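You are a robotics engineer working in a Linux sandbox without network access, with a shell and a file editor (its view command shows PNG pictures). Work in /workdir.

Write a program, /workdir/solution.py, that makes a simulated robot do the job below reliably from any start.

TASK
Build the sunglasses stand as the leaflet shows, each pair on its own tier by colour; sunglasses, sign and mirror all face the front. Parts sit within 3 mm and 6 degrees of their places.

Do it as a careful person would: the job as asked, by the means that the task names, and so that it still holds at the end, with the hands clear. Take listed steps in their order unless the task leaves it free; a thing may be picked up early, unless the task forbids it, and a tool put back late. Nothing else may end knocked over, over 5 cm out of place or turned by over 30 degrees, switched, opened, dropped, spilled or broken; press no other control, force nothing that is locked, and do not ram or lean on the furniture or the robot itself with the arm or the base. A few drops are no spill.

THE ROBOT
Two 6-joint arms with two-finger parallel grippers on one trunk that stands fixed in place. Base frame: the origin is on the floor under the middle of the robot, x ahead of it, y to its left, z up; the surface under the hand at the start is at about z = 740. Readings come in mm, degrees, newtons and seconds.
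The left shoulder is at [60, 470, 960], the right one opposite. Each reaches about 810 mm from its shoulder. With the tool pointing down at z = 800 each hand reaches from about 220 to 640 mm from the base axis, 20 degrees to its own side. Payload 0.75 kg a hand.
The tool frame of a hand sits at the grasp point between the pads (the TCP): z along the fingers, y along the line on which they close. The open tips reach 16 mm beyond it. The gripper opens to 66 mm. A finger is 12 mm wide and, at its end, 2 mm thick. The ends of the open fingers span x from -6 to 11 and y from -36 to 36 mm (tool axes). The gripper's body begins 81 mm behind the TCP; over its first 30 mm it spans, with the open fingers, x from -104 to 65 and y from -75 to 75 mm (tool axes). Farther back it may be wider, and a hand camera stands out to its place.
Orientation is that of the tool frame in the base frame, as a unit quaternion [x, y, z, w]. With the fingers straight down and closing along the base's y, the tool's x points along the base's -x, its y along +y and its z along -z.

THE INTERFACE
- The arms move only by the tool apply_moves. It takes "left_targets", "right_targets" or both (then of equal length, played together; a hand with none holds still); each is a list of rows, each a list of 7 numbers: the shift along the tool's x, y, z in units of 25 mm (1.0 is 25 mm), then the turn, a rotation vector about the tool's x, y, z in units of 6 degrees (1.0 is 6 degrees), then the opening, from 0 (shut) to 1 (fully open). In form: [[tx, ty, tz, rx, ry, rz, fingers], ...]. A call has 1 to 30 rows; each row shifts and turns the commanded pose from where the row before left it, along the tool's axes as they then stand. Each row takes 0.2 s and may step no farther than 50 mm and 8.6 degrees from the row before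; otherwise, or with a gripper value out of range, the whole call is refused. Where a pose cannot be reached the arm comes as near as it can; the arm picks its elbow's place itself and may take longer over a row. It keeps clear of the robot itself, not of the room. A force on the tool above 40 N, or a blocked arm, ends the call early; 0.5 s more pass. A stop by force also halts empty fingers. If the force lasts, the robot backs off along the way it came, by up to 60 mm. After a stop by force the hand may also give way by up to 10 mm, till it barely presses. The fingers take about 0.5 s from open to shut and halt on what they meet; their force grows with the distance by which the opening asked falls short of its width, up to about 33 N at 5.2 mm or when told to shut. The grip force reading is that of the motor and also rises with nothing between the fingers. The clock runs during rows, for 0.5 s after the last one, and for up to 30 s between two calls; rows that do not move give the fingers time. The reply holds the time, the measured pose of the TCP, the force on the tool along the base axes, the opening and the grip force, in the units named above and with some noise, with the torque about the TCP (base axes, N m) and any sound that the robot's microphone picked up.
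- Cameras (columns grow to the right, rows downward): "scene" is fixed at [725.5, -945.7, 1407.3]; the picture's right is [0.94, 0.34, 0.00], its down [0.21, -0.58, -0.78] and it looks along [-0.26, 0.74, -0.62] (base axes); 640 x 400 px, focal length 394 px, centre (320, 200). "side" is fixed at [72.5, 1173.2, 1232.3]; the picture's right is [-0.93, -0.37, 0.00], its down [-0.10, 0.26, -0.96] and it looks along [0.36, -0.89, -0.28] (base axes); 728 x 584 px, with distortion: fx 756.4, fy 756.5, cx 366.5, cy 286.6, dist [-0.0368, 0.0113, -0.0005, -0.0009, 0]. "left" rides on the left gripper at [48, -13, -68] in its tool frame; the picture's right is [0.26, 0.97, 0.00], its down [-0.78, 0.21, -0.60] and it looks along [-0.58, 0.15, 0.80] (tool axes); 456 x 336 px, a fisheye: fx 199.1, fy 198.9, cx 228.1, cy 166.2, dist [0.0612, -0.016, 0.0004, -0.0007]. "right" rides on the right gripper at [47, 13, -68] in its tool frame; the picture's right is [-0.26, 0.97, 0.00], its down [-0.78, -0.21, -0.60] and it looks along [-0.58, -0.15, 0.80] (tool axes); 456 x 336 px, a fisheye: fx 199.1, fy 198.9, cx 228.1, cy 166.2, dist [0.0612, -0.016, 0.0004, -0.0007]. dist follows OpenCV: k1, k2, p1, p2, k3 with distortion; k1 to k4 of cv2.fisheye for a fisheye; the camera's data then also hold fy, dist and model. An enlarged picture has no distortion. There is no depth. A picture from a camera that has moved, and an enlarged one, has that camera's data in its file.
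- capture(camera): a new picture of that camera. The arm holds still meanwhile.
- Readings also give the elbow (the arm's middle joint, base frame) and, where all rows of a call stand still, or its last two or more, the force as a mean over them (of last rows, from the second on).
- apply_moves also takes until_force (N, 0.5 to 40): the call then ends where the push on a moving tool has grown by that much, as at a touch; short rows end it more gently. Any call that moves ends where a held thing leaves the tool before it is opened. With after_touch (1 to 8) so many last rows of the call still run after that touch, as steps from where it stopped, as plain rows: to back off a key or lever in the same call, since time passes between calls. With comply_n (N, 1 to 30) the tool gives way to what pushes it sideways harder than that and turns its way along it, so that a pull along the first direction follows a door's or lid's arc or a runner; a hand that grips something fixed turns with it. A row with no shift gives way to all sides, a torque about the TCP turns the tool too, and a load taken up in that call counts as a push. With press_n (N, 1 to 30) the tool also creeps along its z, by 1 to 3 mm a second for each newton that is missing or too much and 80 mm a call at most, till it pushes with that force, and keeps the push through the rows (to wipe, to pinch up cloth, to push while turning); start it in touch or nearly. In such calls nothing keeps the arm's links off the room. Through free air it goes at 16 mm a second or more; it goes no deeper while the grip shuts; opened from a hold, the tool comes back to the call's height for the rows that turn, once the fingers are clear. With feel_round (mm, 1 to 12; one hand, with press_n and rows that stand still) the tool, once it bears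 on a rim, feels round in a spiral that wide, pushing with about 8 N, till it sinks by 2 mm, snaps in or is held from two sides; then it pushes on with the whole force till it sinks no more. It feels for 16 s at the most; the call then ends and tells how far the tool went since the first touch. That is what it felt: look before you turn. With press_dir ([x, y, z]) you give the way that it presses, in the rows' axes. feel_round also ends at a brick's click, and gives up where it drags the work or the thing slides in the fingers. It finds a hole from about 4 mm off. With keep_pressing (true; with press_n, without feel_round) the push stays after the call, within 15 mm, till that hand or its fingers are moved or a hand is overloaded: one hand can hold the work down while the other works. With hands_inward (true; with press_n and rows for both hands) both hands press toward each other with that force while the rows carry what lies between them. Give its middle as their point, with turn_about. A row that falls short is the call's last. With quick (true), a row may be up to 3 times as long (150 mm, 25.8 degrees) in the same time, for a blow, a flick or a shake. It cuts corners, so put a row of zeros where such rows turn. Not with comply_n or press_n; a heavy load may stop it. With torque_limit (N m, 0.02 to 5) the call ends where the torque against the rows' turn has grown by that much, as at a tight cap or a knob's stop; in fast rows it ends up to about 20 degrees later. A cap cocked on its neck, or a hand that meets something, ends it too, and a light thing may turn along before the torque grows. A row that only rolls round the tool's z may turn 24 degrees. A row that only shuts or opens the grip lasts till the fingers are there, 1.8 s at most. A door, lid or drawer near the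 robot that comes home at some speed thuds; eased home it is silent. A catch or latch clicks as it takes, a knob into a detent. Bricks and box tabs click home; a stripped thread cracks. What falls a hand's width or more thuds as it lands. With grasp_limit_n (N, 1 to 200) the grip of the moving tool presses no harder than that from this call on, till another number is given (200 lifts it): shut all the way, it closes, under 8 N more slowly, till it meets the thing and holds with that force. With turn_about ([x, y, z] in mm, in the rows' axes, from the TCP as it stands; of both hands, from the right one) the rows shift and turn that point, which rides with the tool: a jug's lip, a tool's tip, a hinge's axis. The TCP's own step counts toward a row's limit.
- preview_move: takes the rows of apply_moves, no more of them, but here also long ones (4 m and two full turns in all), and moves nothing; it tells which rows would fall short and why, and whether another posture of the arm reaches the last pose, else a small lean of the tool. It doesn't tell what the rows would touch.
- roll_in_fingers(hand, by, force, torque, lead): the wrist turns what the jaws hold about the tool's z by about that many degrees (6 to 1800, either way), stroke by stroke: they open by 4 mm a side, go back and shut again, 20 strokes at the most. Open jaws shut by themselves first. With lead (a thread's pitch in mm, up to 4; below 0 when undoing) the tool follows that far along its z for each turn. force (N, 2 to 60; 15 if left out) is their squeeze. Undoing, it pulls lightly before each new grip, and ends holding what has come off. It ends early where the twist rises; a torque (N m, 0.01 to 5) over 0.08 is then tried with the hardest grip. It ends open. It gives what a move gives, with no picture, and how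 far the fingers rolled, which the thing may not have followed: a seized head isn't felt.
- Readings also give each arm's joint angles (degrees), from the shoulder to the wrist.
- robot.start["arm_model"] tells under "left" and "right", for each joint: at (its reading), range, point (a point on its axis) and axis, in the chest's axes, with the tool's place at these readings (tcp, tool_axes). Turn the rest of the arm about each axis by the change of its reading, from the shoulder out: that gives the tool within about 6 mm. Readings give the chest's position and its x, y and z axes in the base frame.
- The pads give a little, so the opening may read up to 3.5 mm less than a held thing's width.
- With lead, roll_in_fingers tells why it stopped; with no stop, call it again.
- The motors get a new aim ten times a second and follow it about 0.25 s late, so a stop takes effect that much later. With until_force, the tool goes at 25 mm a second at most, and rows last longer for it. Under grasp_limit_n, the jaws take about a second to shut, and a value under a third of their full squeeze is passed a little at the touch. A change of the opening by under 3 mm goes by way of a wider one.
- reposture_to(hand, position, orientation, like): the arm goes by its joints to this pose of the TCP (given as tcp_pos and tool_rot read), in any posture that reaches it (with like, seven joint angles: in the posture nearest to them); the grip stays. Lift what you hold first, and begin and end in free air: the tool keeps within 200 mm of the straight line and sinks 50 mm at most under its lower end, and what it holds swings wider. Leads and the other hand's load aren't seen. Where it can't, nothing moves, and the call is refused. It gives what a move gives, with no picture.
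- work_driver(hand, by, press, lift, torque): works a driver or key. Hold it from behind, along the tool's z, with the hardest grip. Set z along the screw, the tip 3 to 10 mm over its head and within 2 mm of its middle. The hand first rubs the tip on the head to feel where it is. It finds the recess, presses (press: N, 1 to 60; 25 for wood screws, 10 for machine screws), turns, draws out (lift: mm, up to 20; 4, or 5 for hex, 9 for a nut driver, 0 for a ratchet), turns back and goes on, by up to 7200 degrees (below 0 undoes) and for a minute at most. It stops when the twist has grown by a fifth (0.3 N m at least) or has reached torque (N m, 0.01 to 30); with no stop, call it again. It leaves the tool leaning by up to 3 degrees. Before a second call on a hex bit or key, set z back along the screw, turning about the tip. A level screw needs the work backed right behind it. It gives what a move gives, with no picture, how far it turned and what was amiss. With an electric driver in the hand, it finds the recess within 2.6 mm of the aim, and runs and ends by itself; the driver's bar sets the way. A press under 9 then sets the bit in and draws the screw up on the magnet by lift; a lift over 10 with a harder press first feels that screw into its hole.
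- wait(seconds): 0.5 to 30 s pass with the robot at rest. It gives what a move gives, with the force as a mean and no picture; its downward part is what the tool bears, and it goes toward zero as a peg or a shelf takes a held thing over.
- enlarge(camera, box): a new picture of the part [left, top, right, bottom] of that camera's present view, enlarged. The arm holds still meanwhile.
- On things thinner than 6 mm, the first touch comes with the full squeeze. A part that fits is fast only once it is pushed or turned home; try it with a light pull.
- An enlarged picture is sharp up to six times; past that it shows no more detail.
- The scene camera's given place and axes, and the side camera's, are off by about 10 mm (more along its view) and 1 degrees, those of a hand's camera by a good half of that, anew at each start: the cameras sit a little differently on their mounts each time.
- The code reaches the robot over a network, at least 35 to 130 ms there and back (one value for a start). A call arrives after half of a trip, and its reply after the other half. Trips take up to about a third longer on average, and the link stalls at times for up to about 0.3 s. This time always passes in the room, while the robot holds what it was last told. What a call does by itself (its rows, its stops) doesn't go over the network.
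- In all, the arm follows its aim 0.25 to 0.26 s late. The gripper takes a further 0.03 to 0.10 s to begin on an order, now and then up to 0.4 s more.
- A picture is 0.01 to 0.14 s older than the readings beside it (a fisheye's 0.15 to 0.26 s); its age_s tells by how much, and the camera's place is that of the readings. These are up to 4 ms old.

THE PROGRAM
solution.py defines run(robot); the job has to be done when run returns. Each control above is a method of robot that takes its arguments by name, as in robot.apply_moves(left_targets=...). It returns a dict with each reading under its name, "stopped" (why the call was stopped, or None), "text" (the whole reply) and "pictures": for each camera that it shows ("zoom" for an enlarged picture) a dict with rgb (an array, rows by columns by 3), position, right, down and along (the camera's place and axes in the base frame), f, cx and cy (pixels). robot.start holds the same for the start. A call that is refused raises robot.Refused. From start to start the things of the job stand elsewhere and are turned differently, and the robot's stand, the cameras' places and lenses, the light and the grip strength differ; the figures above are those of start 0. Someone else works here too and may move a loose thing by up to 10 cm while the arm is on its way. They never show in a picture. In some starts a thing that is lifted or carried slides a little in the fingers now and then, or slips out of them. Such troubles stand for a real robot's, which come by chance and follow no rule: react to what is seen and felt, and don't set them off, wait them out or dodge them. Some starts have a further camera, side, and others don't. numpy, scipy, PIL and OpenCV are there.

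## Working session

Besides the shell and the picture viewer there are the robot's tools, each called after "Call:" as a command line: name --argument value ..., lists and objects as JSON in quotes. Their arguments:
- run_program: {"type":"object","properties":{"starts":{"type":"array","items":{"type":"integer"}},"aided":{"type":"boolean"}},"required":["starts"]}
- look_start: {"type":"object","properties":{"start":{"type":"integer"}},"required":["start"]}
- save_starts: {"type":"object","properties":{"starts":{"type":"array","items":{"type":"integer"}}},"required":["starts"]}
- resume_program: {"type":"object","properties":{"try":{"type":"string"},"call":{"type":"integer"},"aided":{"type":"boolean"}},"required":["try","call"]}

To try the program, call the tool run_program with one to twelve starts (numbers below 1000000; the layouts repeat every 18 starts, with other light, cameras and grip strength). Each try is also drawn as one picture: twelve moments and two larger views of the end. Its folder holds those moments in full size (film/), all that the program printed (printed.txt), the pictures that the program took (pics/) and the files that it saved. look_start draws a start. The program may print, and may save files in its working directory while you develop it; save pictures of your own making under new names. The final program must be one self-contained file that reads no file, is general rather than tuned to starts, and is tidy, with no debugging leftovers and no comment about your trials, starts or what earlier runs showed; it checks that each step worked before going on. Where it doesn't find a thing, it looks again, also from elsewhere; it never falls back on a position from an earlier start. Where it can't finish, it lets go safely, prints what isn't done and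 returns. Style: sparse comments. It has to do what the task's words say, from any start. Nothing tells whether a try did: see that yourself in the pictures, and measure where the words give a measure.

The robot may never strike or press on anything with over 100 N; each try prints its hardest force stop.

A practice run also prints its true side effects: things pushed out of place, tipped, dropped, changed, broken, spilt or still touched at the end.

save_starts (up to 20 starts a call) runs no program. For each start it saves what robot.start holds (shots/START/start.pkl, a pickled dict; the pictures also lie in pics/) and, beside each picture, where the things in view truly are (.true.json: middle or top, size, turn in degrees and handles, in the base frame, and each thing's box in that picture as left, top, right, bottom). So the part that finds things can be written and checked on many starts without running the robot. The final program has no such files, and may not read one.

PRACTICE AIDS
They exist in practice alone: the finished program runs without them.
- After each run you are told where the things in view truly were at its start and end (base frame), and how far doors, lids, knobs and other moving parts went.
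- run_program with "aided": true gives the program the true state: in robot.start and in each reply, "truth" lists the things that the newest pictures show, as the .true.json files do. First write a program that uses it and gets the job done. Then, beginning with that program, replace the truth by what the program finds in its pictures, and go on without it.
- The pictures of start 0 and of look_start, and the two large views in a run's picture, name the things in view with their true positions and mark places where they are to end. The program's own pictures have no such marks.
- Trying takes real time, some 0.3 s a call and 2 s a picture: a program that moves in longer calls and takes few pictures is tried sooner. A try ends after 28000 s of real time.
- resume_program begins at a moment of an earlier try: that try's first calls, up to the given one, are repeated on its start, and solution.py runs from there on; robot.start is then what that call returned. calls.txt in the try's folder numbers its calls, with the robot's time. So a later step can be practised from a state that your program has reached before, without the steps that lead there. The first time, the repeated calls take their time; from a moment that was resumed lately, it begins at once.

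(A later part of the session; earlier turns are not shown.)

```bash
cd /workdir; ls runs/003*/pics; python3 -c "
import cv2,numpy as np,glob
fs=sorted(glob.glob('runs/003_start0/pics/*.png'))[4:]
ims=[cv2.imread(f) for f in fs]
ims=[cv2.copyMakeBorder(i,0,456-i.shape[0],0,0,0) for i in ims]
cv2.imwrite('v/z.png',np.vstack([np.hstack(ims[:3]),np.hstack(ims[3:6])]))
"
```

```text
000_left.json
000_left.png
000_right.json
000_right.png
000_scene.json
000_scene.png
000_side.json
000_side.png
036_right.json
036_right.png
037_zoom.json
037_zoom.png
038_zoom.json
038_zoom.png
039_zoom.json
039_zoom.png
040_zoom.json
040_zoom.png
041_zoom.json
041_zoom.png
```

View /workdir/v/z.png

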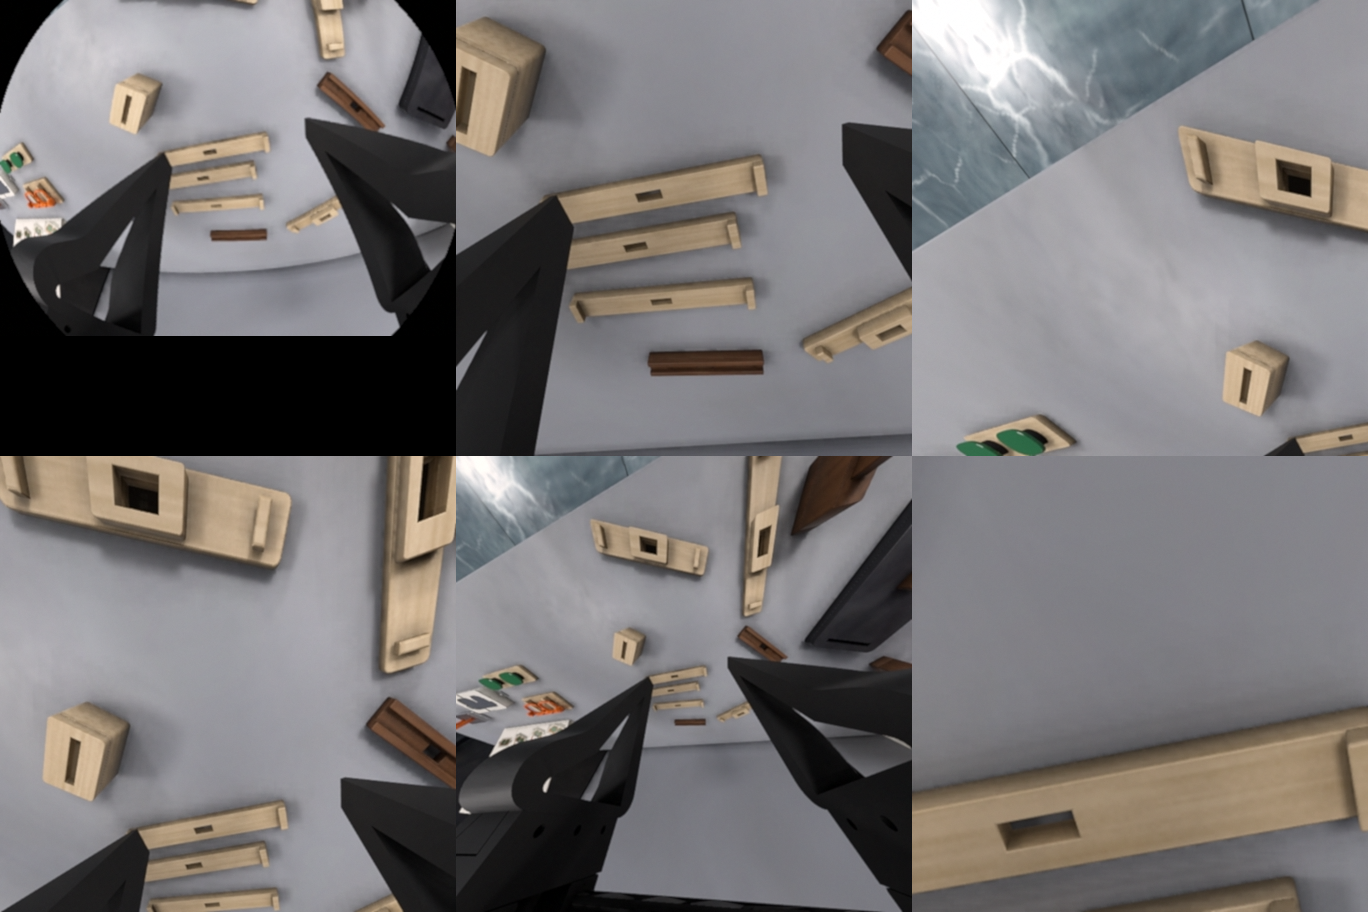

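```bash
mkdir -p /workdir/dev; cd /workdir/dev; cat > geo.py <<'E'
import numpy as np, cv2
from scipy.spatial.transform import Rotation as Rot
def unit(v): v=np.asarray(v,float); return v/np.linalg.norm(v)
def rot(v): return cv2.Rodrigues(np.radians(np.asarray(v,float)))[0]
def rotvec(R): return np.degrees(Rot.from_matrix(R[:3,:3]).as_rotvec())
def pose(p=(0,0,0),R=None):
    T=np.eye(4); T[:3,3]=p
    if R is not None: T[:3,:3]=R
    return T
def inv(T): return pose(-T[:3,:3].T@T[:3,3],T[:3,:3].T)
def app(T,p): return np.asarray(p,float)@T[:3,:3].T+T[:3,3]
def flat(x,y,z,yaw): return pose((x,y,z),rot((0,0,yaw)))
DOWN=np.diag([-1.,1,-1])
def tool(p,yaw=0,tilt=0): return pose(p,rot((0,0,yaw))@rot((0,-tilt,0))@DOWN)
def campose(c): return pose(c['position'],Rot.from_matrix(np.array([c['right'],c['down'],c['along']]).T).as_matrix())
class Arm:
    def __init__(s,robot,name):
        s.robot,s.name=robot,name
        m=robot.start['arm_model'][name]; k=[0,1,3,4,5,6]
        s.at=np.array(m['at'])[k]; s.range=np.array(m['range'])[k]
        s.pts=np.array(m['point'])[k]+robot.start['chest position']
        s.ax=np.array([unit(a) for a in np.array(m['axis'])[k]])
        s.T0=pose(np.array(m['tcp'])+robot.start['chest position'],Rot.from_matrix(np.array(m['tool_axes']).T).as_matrix())
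        s.take(robot.start); s.cmd=s.T.copy(); s.grip=1
        s.cam=inv(s.T)@campose(robot.start['pictures'][name]); s.lens=robot.start['pictures'][name]
    def take(s,r):
        n=s.name; s.r=r
        s.T=pose(r[n+'_tcp_pos'],Rot.from_quat(r[n+'_tool_rot']).as_matrix()); s.q=np.array(r[n+'_joint angles'])[[0,1,3,4,5,6]]
        s.force=np.array(r[n+'_force']); s.width=r[n+'_grip_width']
    def chain(s,q):
        M=np.eye(4); P=[];A=[]
        for p,a,d in zip(s.pts,s.ax,q-s.at):
            P.append(app(M,p)); A.append(M[:3,:3]@a); R=rot(a*d); M=M@pose(p-R@p,R)
        return M@s.T0,np.array(P),np.array(A)
    def fk(s,q): return s.chain(q)[0]
    def ik(s,T,q=None):
        q=np.array(s.q if q is None else q,float)
        for i in range(60):
            F,P,A=s.chain(q)
            e=np.r_[T[:3,3]-F[:3,3],200*np.radians(rotvec(T[:3,:3]@F[:3,:3].T))]
            if np.linalg.norm(e)<.05: return q
            J=np.r_[np.cross(A,F[:3,3]-P).T,200*A.T]
            d=np.degrees(J.T@np.linalg.solve(J@J.T+25*np.eye(6),e)); d*=min(1,15/abs(d).max())
            q=np.clip(q+d,s.range[:,0]+3,s.range[:,1]-3); q[2]=max(q[2],25)
        return None
    def rows(s,poses,step=40,turn=7.5):
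        out=[];c=s.cmd
        for T in poses:
            D=inv(c)@T; rv=rotvec(D); n=int(max(1,np.ceil(max(np.linalg.norm(D[:3,3])/step,np.linalg.norm(rv)/turn))))
            prev=np.eye(4)
            for i in range(1,n+1):
                cur=pose(D[:3,3]*i/n,rot(rv*i/n)); d=inv(prev)@cur; prev=cur
                out.append([*(d[:3,3]/25),*(rotvec(d)/6),s.grip])
            c=T
        return [[float(x) for x in r] for r in out]
    def go(s,*poses,step=40,turn=7.5,**k):
        rows=s.rows(poses,step,turn)
        for i in range(0,len(rows),30):
            r=s.robot.apply_moves(**{s.name+'_targets':rows[i:i+30]},**k); s.take(r)
            if r['stopped']: print('STOP',r['stopped']); s.cmd=s.T.copy(); return r
        s.cmd=poses[-1].copy(); return r
    def goq(s,q):
        n=int(max(1,np.ceil(abs(q-s.q).max()/10)))
        return s.go(*[s.fk(s.q+(q-s.q)*i/n) for i in range(1,n+1)])
    def jaws(s,g,n=3,**k):
        s.grip=g; r=s.robot.apply_moves(**{s.name+'_targets':[[0,0,0,0,0,0,g]]*n},**k); s.take(r); return r
    def zoom(s,pts,margin=.05):
        c=app(inv(s.T@s.cam),pts); xy=c[:,:2]/c[:,2:]; lo,hi=xy.min(0)-margin,xy.max(0)+margin
        m=(lo+hi)/2;h=(hi-lo).max()/2
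        L=s.lens; K=np.array([[L['f'],0,L['cx']],[0,L['fy'],L['cy']],[0,0,1]])
        uv=cv2.fisheye.distortPoints(np.array([[m+h*np.array(d) for d in((-1,-1),(1,-1),(1,1),(-1,1))]]),K,np.array(L['dist']))[0]
        box=[max(0,max(uv[0,0],uv[3,0])),max(0,max(uv[0,1],uv[1,1])),min(456,min(uv[1,0],uv[2,0])),min(336,min(uv[2,1],uv[3,1]))]
        r=s.robot.enlarge(camera=s.name,box=[int(round(b)) for b in box]); return r
E
cat > ../solution.py <<'E'
import sys,pickle; sys.path.insert(0,'/workdir/dev')
from geo import *
def run(robot):
    R,L=Arm(robot,'right'),Arm(robot,'left'); log=[]
    print(R.lens.keys(), R.cam, L.cam)
    def look(a,name,c,rad,yaw,tilt,dist,zmin):
        c=np.array(c,float); T=tool((0,0,0),yaw,tilt); d=T[:3,:3]@unit([-0.12,0,1])
        T[:3,3]=c-d*dist-T[:3,:3]@a.cam[:3,3]
        if T[2,3]<zmin: T[:3,3]-=d*(zmin-T[2,3])/-d[2]
        q=a.ik(T)
        if q is None: print('no',name,yaw,tilt); return
        up=a.cmd.copy(); up[2,3]=max(up[2,3],900); T1=T.copy(); T1[2,3]=max(T1[2,3],900)
        a.go(up,T1,T)
        r=a.zoom(c+rad*np.array([[1,0,0],[-1,0,0],[0,1,0],[0,-1,0],[0,0,1],[0,0,-1]]),.12)
        log.append(dict(name=name,arm=a.name,q=a.q,T=a.T,pic=r['pictures']['zoom'],truth=r.get('truth')))
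        r=robot.capture(camera=a.name)
        log[-1]['fish']=r['pictures'][a.name]
    L.go(tool((350,330,1000),-30))
    for y,t in((0,0),(60,30),(-50,30),(0,40)):
        look(R,'temple',(555,-500,748),70,y,t,130,810)
    for y,t in((20,0),(80,30),(-40,30),(20,40)):
        look(R,'groove',(480,-278,748),50,y,t,110,850)
    for y,t in((0,0),(60,20),(-70,30),(100,30)):
        look(R,'beam',(299,-452,752),65,y,t,120,820)
    for y,t in((0,0),(60,30),(-50,30),(0,45)):
        look(R,'cap',(410,-505,770),35,y,t,110,830)
    for y,t in((0,0),(60,30),(-30,30),(80,40)):
        look(R,'post',(311,-253,786),45,y,t,130,865)
    for y,t in((45,0),(70,30),(0,30),(120,30)):
        look(R,'plinth',(432,-114,770),80,y,t,150,870)
    R.go(tool((350,-400,1000),0))
    for nm,c in(('yellow',(380,270,765)),('teal',(390,65,765)),('pink',(530,110,765))):
        for y,t in((-20,0),(0,45),(-70,40),(40,30)):
            if nm=='pink' and y==-20: t=15
            look(L,nm,np.array(c)-[t*.7,0,0],70,y,t,140,870)
    for y,t in((-20,0),(0,45),(-60,40),(40,40)):
        look(L,'holder',(545,290,785),50,y,t,130,860)
    pickle.dump(log,open('log.pkl','wb'))
E
cd ..; python3 - <<'E'
import sys;sys.path.insert(0,'dev')
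from geo import *
import json
c=json.load(open('start0/pics/000_scene.json'))
def hit(c,u,v,z):
    d=np.array(c['along'])+np.array(c['right'])*(u-c['cx'])/c['f']+np.array(c['down'])*(v-c['cy'])/c['f']
    return c['position']+d*(z-c['position'][2])/d[2]
print(hit(c,229,291,765),hit(c,388,122,765))
E
```

```text
[ 377.78651246 -525.22334749  765.        ] [526.8937753  314.21327788 765.        ]
```

```bash
cd /workdir; sed -i 's/(410,-505,770)/(380,-522,768)/; s/(545,290,785)/(527,310,780)/' solution.py
```

```text
(no output)
```

Call:
run_program --starts '[0]' --aided true

```text
start 0: the program crashed; ended at 115 s after 97 calls; force stops 0; side effects: none; picture: runs/004_start0/film.png
truly, at the start (base frame, mm): stand plinth middle [432.0, -114.0, 777.0], turned 70.0 degrees; tier beam middle [685.0, -315.0, 752.0], turned -149.0 degrees; grooved bar middle [727.0, -490.0, 747.0], turned -98.0 degrees; temple bar middle [511.0, -484.0, 748.0], turned -90.0 degrees; show sunglasses middle [337.0, 263.0, 762.0], turned -73.0 degrees; stand post middle [311.0, -253.0, 786.0], turned 85.0 degrees; tier beam middle [334.0, -310.0, 752.0], turned -89.0 degrees; grooved bar middle [480.0, -278.0, 747.0], turned 46.0 degrees; temple bar middle [555.0, -509.0, 748.0], turned 90.0 degrees; show sunglasses middle [348.0, 71.0, 761.0], turned -99.0 degrees; stand post middle [287.0, -41.0, 786.0], turned -117.0 degrees; tier beam middle [299.0, -452.0, 752.0], turned 156.0 degrees; grooved bar middle [678.0, -131.0, 747.0], turned 77.0 degrees; temple bar middle [623.0, -507.0, 748.0], turned -94.0 degrees; show sunglasses middle [490.0, 115.0, 763.0], turned -97.0 degrees; stand post middle [586.0, -17.0, 786.0], turned 136.0 degrees
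truly, at the end (base frame, mm): stand plinth middle [432.0, -114.0, 777.0], turned 70.0 degrees; tier beam middle [685.0, -315.0, 752.0], turned -149.0 degrees; grooved bar middle [727.0, -490.0, 747.0], turned -98.0 degrees; temple bar middle [511.0, -484.0, 748.0], turned -90.0 degrees; show sunglasses middle [337.0, 263.0, 762.0], turned -73.0 degrees; stand post middle [311.0, -253.0, 786.0], turned 85.0 degrees; tier beam middle [334.0, -310.0, 752.0], turned -89.0 degrees; grooved bar middle [480.0, -278.0, 747.0], turned 46.0 degrees; temple bar middle [555.0, -509.0, 748.0], turned 90.0 degrees; show sunglasses middle [348.0, 71.0, 761.0], turned -99.0 degrees; stand post middle [287.0, -41.0, 786.0], turned -117.0 degrees; tier beam middle [299.0, -452.0, 752.0], turned 156.0 degrees; grooved bar middle [678.0, -131.0, 747.0], turned 77.0 degrees; temple bar middle [623.0, -507.0, 748.0], turned -94.0 degrees; show sunglasses middle [490.0, 115.0, 763.0], turned -97.0 degrees; stand post middle [586.0, -17.0, 786.0], turned 136.0 degrees
dict_keys(['position', 'right', 'down', 'along', 'f', 'cx', 'cy', 'fy', 'dist', 'model', 'age_s', 'rgb']) [[-2.55472879e-01 -7.76479858e-01 -5.76031802e-01  4.76895002e+01]
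 [ 9.66816219e-01 -2.05227654e-01 -1.52144696e-01  1.21945895e+01]
 [-8.03635794e-05 -5.95785733e-01  8.03143421e-01 -6.75324630e+01]
 [ 0.00000000e+00  0.00000000e+00  0.00000000e+00  1.00000000e+00]] [[ 2.57829493e-01 -7.75083627e-01 -5.76861615e-01  4.77713576e+01]
 [ 9.66190433e-01  2.06843016e-01  1.53922106e-01 -1.18101284e+01]
 [ 1.72920369e-05 -5.97043832e-01  8.02208615e-01 -6.67196242e+01]
 [ 0.00000000e+00  0.00000000e+00  0.00000000e+00  1.00000000e+00]]
no cap 0 45
no teal -20 0
no pink -20 15
Traceback (most recent call last):
  File "solution.py", line 35, in run
    look(L,nm,np.array(c)-[t*.7,0,0],70,y,t,140,870)
    ~~~~^^^^^^^^^^^^^^^^^^^^^^^^^^^^^^^^^^^^^^^^^^^^
  File "solution.py", line 14, in look
    r=a.zoom(c+rad*np.array([[1,0,0],[-1,0,0],[0,1,0],[0,-1,0],[0,0,1],[0,0,-1]]),.12)
  File "/workdir/dev/geo.py", line 73, in zoom
    r=s.robot.enlarge(camera=s.name,box=[int(round(b)) for b in box]); return r
Refused: 340 is not a number from 0 to 336
```

```bash
cd /workdir; cat > dev/mont.py <<'E'
import cv2,numpy as np
def mont(ims,cols,fn,labels=None):
    h=max(i.shape[0] for i in ims);w=max(i.shape[1] for i in ims)
    ims=[cv2.copyMakeBorder(np.ascontiguousarray(i),0,h-i.shape[0],0,w-i.shape[1],0) for i in ims]
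    for k,i in enumerate(ims): cv2.putText(i,str(labels[k] if labels else k),(5,18),0,.55,(255,255,0),2)
    while len(ims)%cols: ims.append(np.zeros_like(ims[0]))
    cv2.imwrite(fn,np.vstack([np.hstack(ims[i:i+cols]) for i in range(0,len(ims),cols)])[...,::-1])
E
python3 -c "
import sys;sys.path.insert(0,'dev')
from mont import *;import pickle
L=pickle.load(open('runs/004_start0/log.pkl','rb'));print(len(L),[l['name'] for l in L])
for k in range(0,len(L),12): mont([l['pic']['rgb'] for l in L[k:k+12]],4,f'v/m{k//12}.png',list(range(k,k+12)))
"
```

```text
Traceback (most recent call last):
  File "<string>", line 4, in <module>
    L=pickle.load(open('runs/004_start0/log.pkl','rb'));print(len(L),[l['name'] for l in L])
                  ~~~~^^^^^^^^^^^^^^^^^^^^^^^^^^^^^^^^
FileNotFoundError: [Errno 2] No such file or directory: 'runs/004_start0/log.pkl'
```

```bash
cd /workdir; cat >> dev/mont.py <<'E'
import glob,json
def loadpics(run,kind='*'):
    out=[]
    for f in sorted(glob.glob(f'/workdir/runs/{run}/pics/*_{kind}.png')):
        c=json.load(open(f[:-3]+'json')); c['rgb']=cv2.imread(f)[...,::-1].copy(); c['file']=f; out.append(c)
    return out
E
python3 -c "
import sys;sys.path.insert(0,'dev')
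from mont import *
L=loadpics('004_start0','zoom');print(len(L),[round(l['f']) for l in L])
for k in range(0,len(L),12): mont([l['rgb'] for l in L[k:k+12]],4,f'v/m{k//12}.png',list(range(k,k+12)))
"; ls runs/004_start0/pics | head -20
```

```text
31 [309, 306, 302, 280, 449, 514, 519, 496, 331, 345, 302, 302, 488, 535, 516, 445, 499, 491, 477, 358, 348, 317, 327, 365, 414, 422, 394, 746, 760, 782, 184]
000_left.json
000_left.png
000_right.json
000_right.png
000_scene.json
000_scene.png
000_side.json
000_side.png
004_zoom.json
004_zoom.png
005_right.json
005_right.png
007_zoom.json
007_zoom.png
008_right.json
008_right.png
011_zoom.json
011_zoom.png
012_right.json
012_right.png
```

View /workdir/v/m0.png

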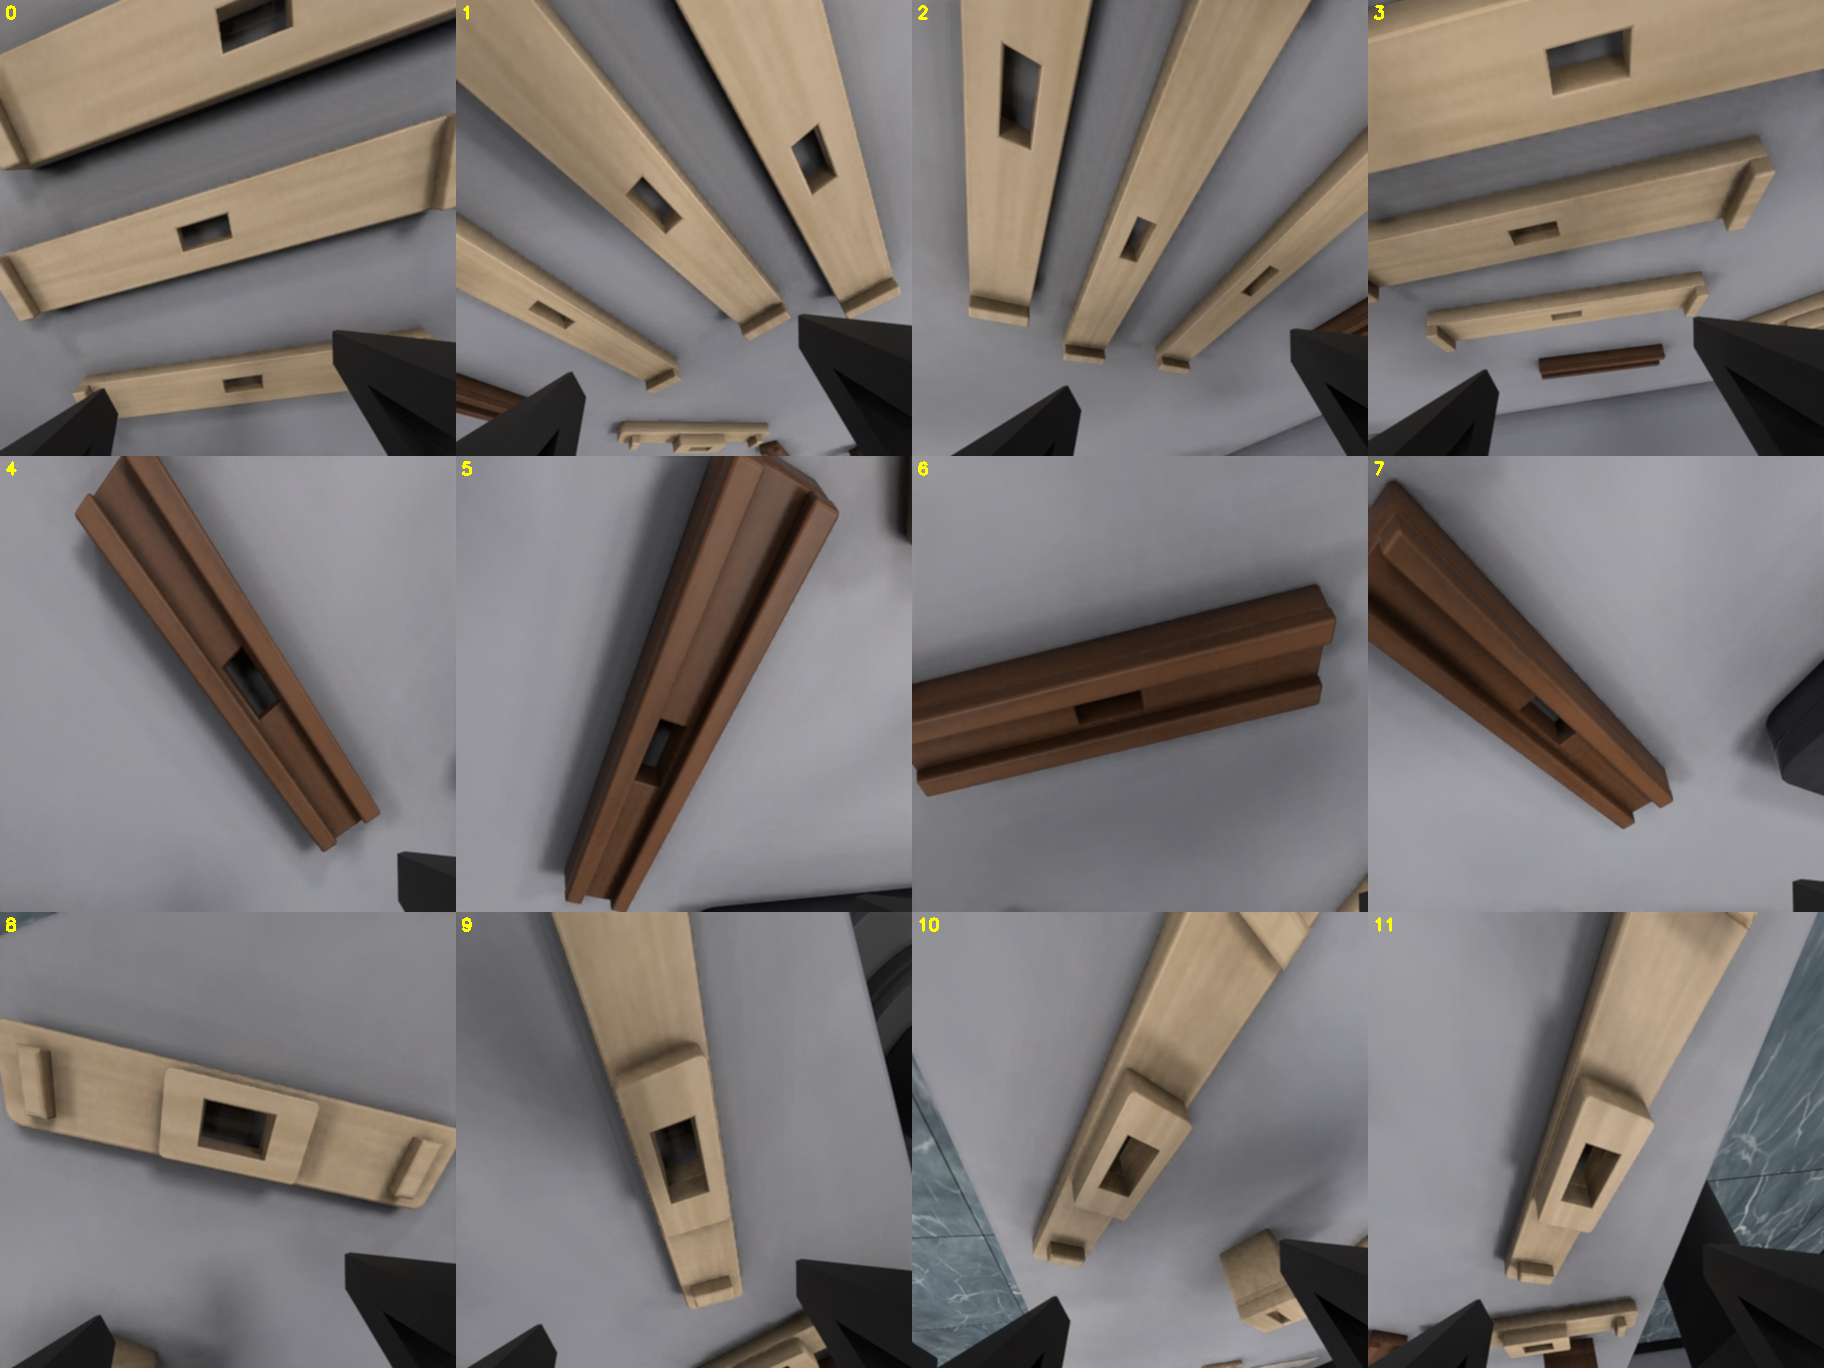

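View /workdir/v/m1.png

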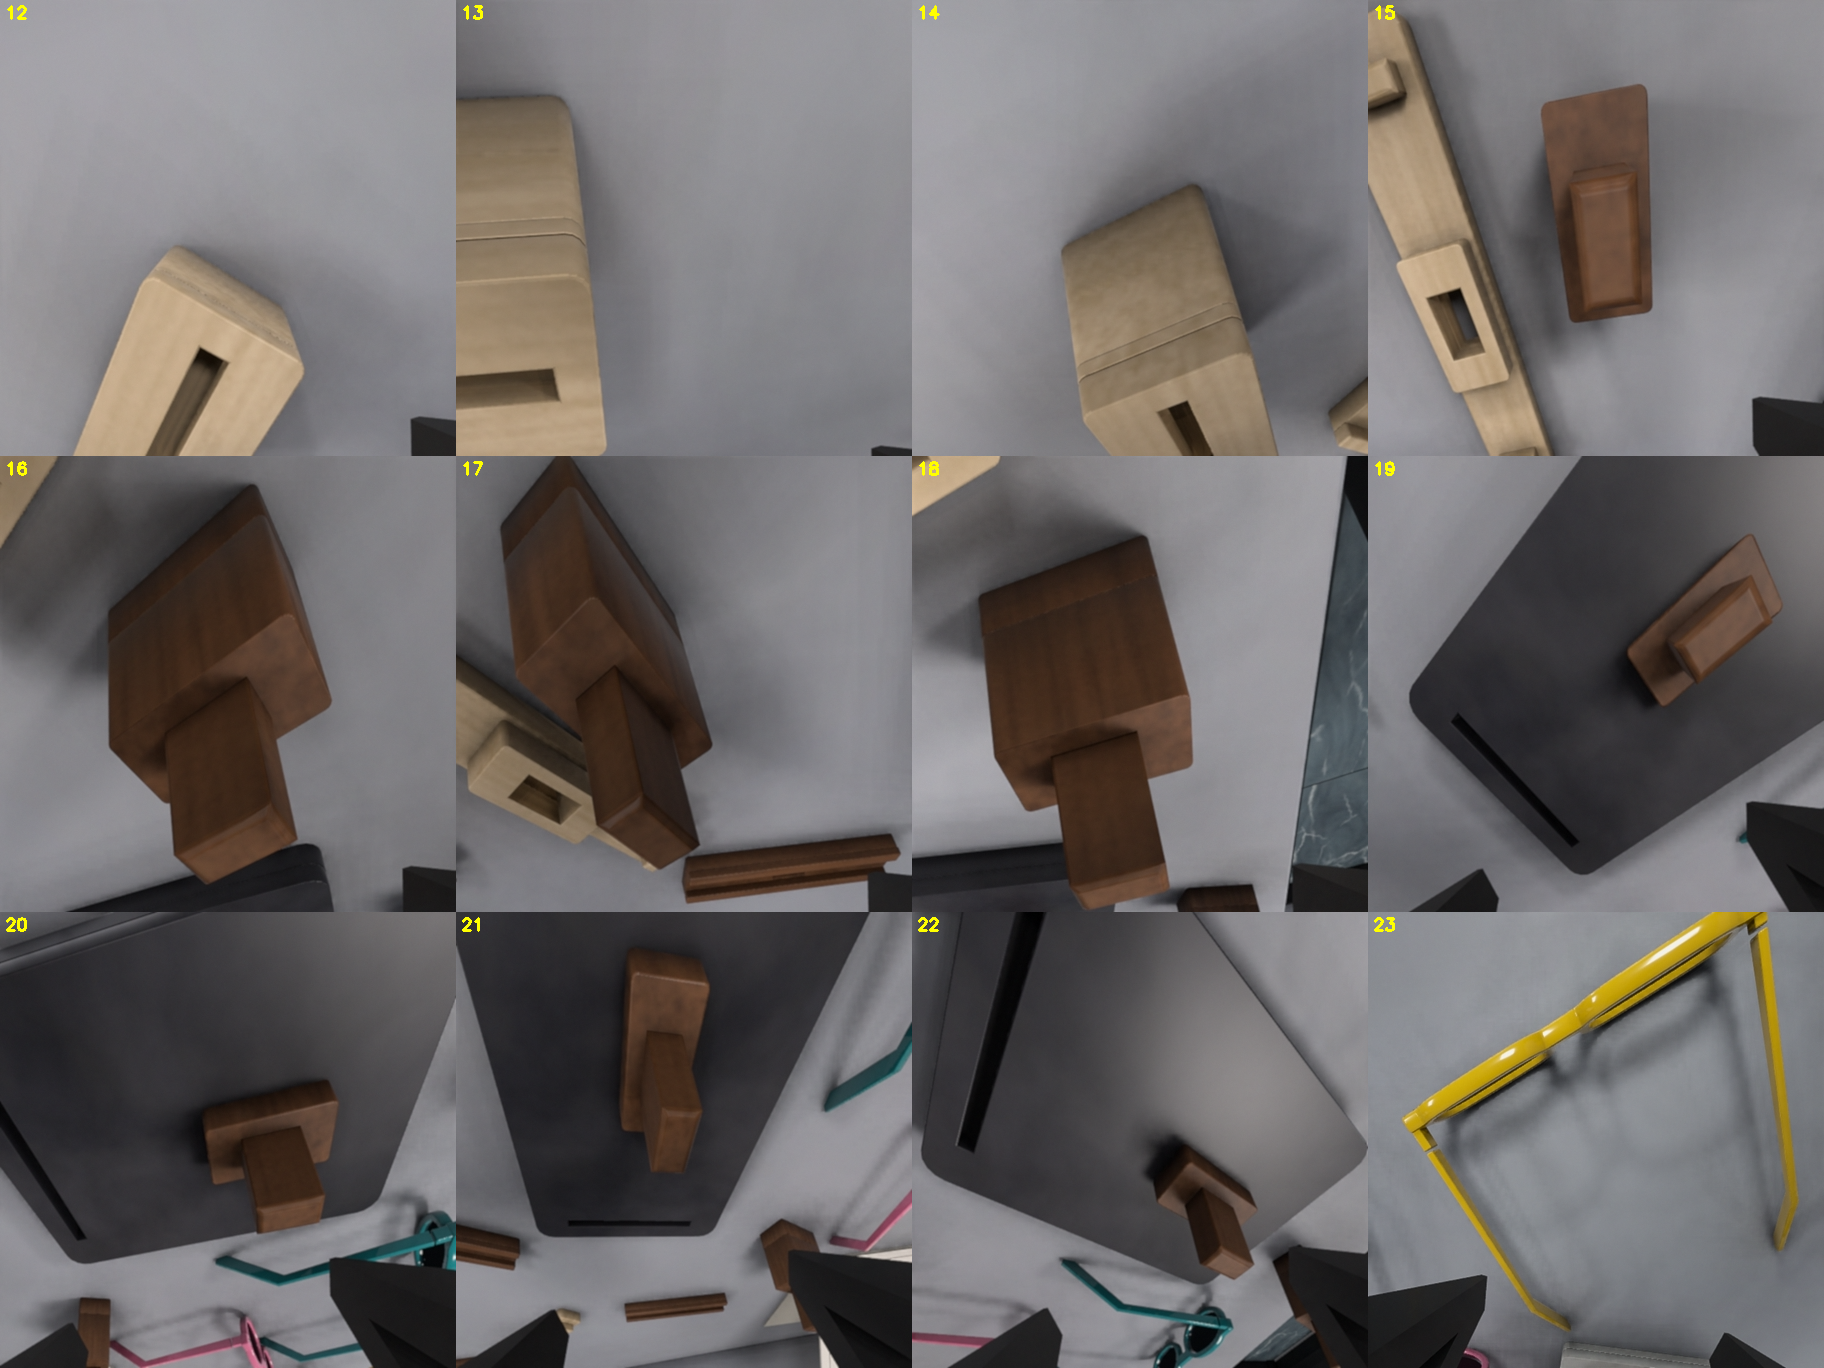

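View /workdir/v/m2.png

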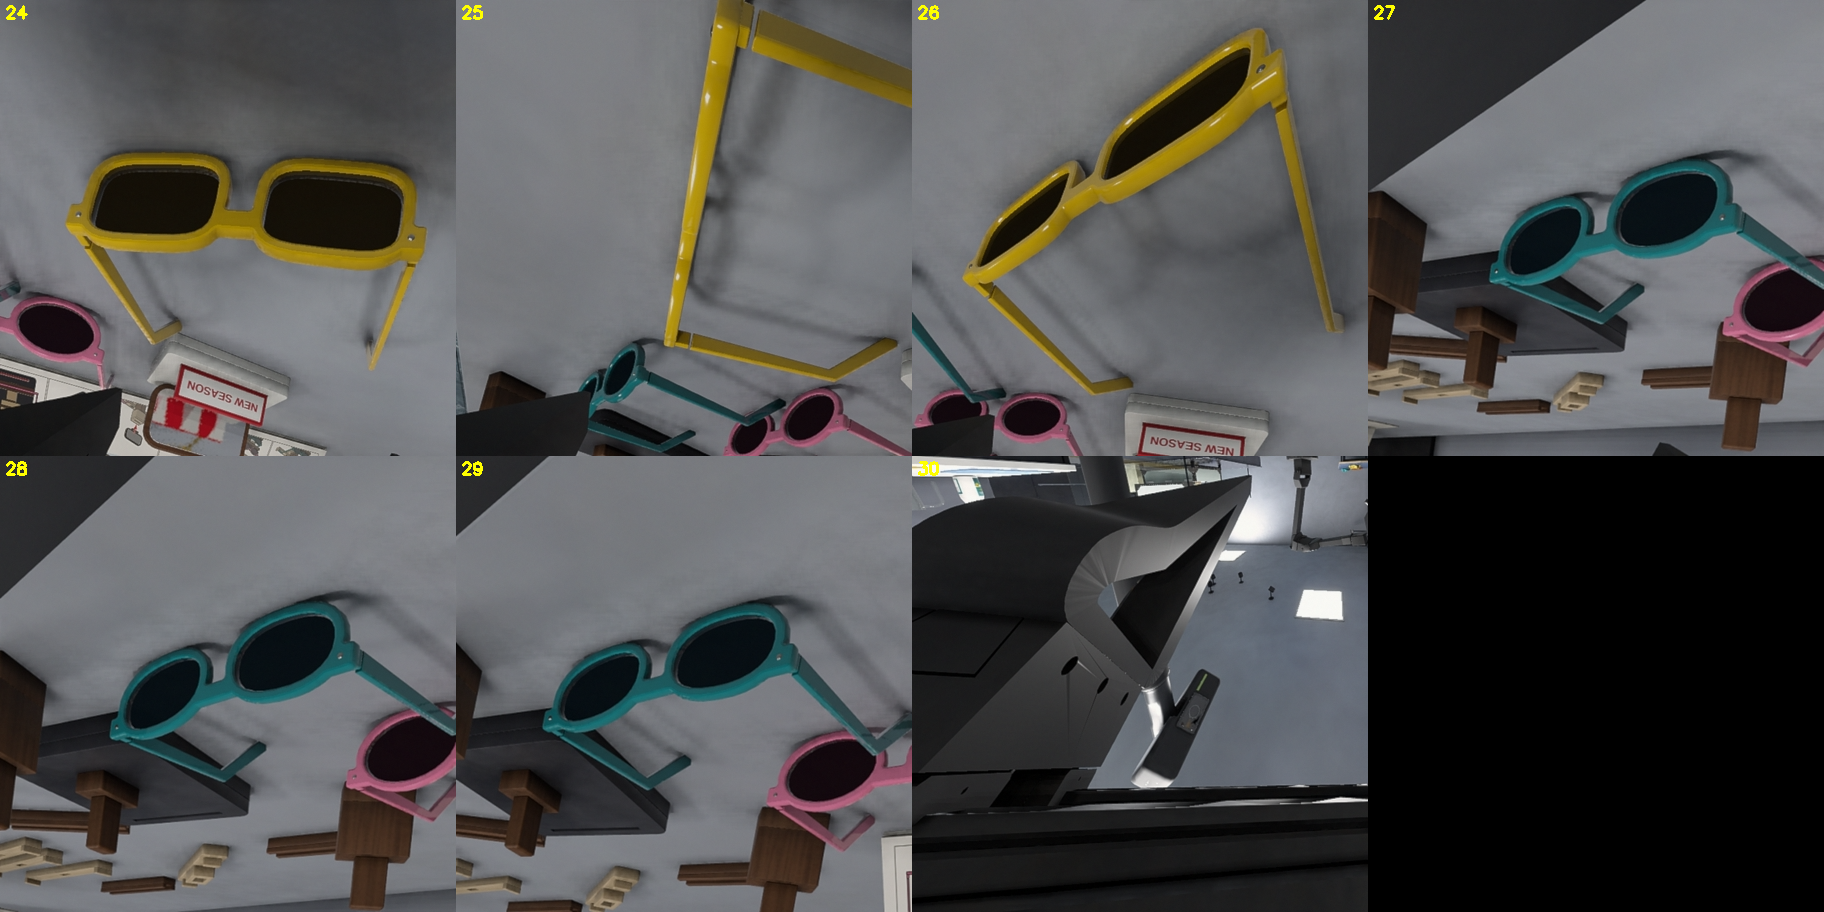

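Call:
save_starts --starts '[18,19,36,37]'

```text
shots/18: start.pkl, pics/000_scene.true.json, pics/000_right.true.json, pics/000_left.true.json, pics/000_side.true.json
shots/19: start.pkl, pics/000_scene.true.json, pics/000_right.true.json, pics/000_left.true.json, pics/000_side.true.json
shots/36: start.pkl, pics/000_scene.true.json, pics/000_right.true.json, pics/000_left.true.json, pics/000_side.true.json
shots/37: start.pkl, pics/000_scene.true.json, pics/000_right.true.json, pics/000_left.true.json, pics/000_side.true.json
```

```bash
cd /workdir; python3 -c "
import pickle,json,glob
for i in (0,18,36,1,19,37):
    s=pickle.load(open(f'shots/{i}/start.pkl','rb'))
    print(i,s['left_tcp_pos'],[(k,v['position'].tolist(),round(v['f']),v['rgb'].shape) for k,v in s['pictures'].items()])
    print('   ',[(t['centre'],t['yaw']) for t in json.load(open(f'shots/{i}/pics/000_scene.true.json'))['things']][:4])
"
```

```text
0 [351.5, -1.9, 959.0] [('scene', [725.5, -945.7, 1407.3], 394, (400, 640, 3)), ('right', [371.4, -410.0, 1131.3], 199, (336, 456, 3)), ('left', [304.3, -14.4, 1026.0], 199, (336, 456, 3)), ('side', [72.5, 1173.2, 1232.3], 756, (584, 728, 3))]
    [([432.0, -114.0, 777.0], 70.0), ([685.0, -315.0, 752.0], -149.0), ([727.0, -490.0, 747.0], -98.0), ([511.0, -484.0, 748.0], -90.0)]
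18 [350.5, 32.4, 1008.1] [('scene', [-527.8, -828.0, 1592.7], 550, (400, 640, 3)), ('right', [321.9, -343.5, 1090.1], 199, (336, 456, 3)), ('left', [303.8, 18.1, 1075.2], 199, (336, 456, 3)), ('side', [453.1, 861.7, 1213.7], 556, (584, 728, 3))]
    [([432.0, -114.0, 777.0], 70.0), ([685.0, -315.0, 752.0], -149.0), ([727.0, -490.0, 747.0], -98.0), ([511.0, -484.0, 748.0], -90.0)]
36 [351.7, -5.7, 959.0] [('scene', [-195.3, 826.1, 1705.4], 550, (400, 640, 3)), ('right', [400.8, -355.6, 1066.4], 199, (336, 456, 3)), ('left', [303.7, -18.8, 1026.1], 199, (336, 456, 3)), ('side', [212.1, 1157.4, 1386.1], 756, (584, 728, 3))]
    [([432.0, -114.0, 777.0], 70.0), ([685.0, -315.0, 752.0], -149.0), ([727.0, -490.0, 747.0], -98.0), ([511.0, -484.0, 748.0], -90.0)]
1 [276.7, 82.5, 1076.2] [('scene', [689.6, 694.2, 1581.7], 422, (400, 640, 3)), ('right', [390.2, -341.7, 1079.3], 199, (336, 456, 3)), ('left', [231.0, 69.7, 1143.4], 199, (336, 456, 3)), ('side', [219.7, 930.6, 1102.0], 700, (584, 728, 3))]
    [([457.0, -35.0, 777.0], -68.0), ([362.0, -155.0, 752.0], -90.0), ([639.0, -50.0, 747.0], 102.0), ([485.0, -416.0, 748.0], -87.0)]
19 [347.0, 59.4, 1003.7] [('scene', [84.5, -448.7, 1730.5], 423, (400, 640, 3)), ('right', [333.9, -211.0, 1111.8], 199, (336, 456, 3)), ('left', [301.0, 46.3, 1070.9], 199, (336, 456, 3)), ('side', [-390.8, 1368.5, 1551.6], 756, (584, 728, 3))]
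    [([457.0, -35.0, 777.0], -68.0), ([362.0, -155.0, 752.0], -90.0), ([639.0, -50.0, 747.0], 102.0), ([485.0, -416.0, 748.0], -87.0)]
37 [280.1, 69.4, 1078.5] [('scene', [119.0, 776.5, 1415.6], 414, (400, 640, 3)), ('right', [318.7, -189.7, 1115.0], 199, (336, 456, 3)), ('left', [232.8, 55.9, 1145.9], 199, (336, 456, 3)), ('side', [-38.6, -1176.6, 1358.8], 756, (584, 728, 3))]
    [([457.0, -35.0, 777.0], -68.0), ([362.0, -155.0, 752.0], -90.0), ([639.0, -50.0, 747.0], 102.0), ([485.0, -416.0, 748.0], -87.0)]
```

```bash
cd /workdir
cd dev; cat > vis0.py <<'E'
from geo import *
from scipy.ndimage import maximum_filter1d
X,Y,Z=np.eye(3)
class Shape:
    def __init__(s): s.rows=[]; s.boxes=[]
    def line(s,a,b,n1,n2,r,tint,flat=0,gap=2.):
        a,b=np.array(a,float),np.array(b,float); L=np.linalg.norm(b-a); n=max(1,round(round(L,0)/gap)) if not FIX else FIX
        for t in (np.arange(n)+.5)/n: s.rows.append([*(a+t*(b-a)),*((b-a)/L),*n1,*n2,r,tint,flat])
    def block(s,x,y,z0,z1,sx,sy,rc,rt,tint,rb=None):
        s.boxes.append([x,y,(z0+z1)/2,sx/2,sy/2,(z1-z0)/2,rc]); c=np.array([x,y,0.]); m=max(rc,rt)+.5
        rb=rt if rb is None else rb
        for n,t,h,w in((X,Y,sx,sy),(-X,Y,sx,sy),(Y,X,sy,sx),(-Y,X,sy,sx)):
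            for z,up,r in((z1-rt,Z,rt),(z0+rb,-Z,rb)):
                o=c+n*(h/2-r)+Z*z; s.line(o-t*(w/2-m),o+t*(w/2-m),n,up,r,tint)
        for i in(-1,1):
            for j in(-1,1):
                o=c+[i*(sx/2-rc),j*(sy/2-rc),0]; s.line(o+Z*(z0+rb+.5),o+Z*(z1-rt-.5),i*X,j*Y,rc,tint)
        return s
    def hole(s,x,y,z,sx,sy,tint):
        for n,t,h,w in((X,Y,sx,sy),(-X,Y,sx,sy),(Y,X,sy,sx),(-Y,X,sy,sx)):
            o=np.array([x,y,z])+n*h/2; s.line(o-t*(w/2-.5),o+t*(w/2-.5),Z,-n,0,tint,2,1.)
        return s
    def done(s):
        s.E=np.array(s.rows); s.B=np.array(s.boxes); return s
FIX=0
E
python3 - <<'E'
import sys;sys.path.insert(0,'/workdir/dev')
from mont import *
import pickle
# colour samples across starts
for i in range(0,18,1):
    s=pickle.load(open(f'/workdir/shots/{i}/start.pkl','rb'))
ims=[pickle.load(open(f'/workdir/shots/{i}/start.pkl','rb'))['pictures'][h]['rgb'] for i in (1,2,3,5,8,10,13,15) for h in('left','right')]
mont(ims,4,'/workdir/v/z.png')
E
```

```text
(no output)
```

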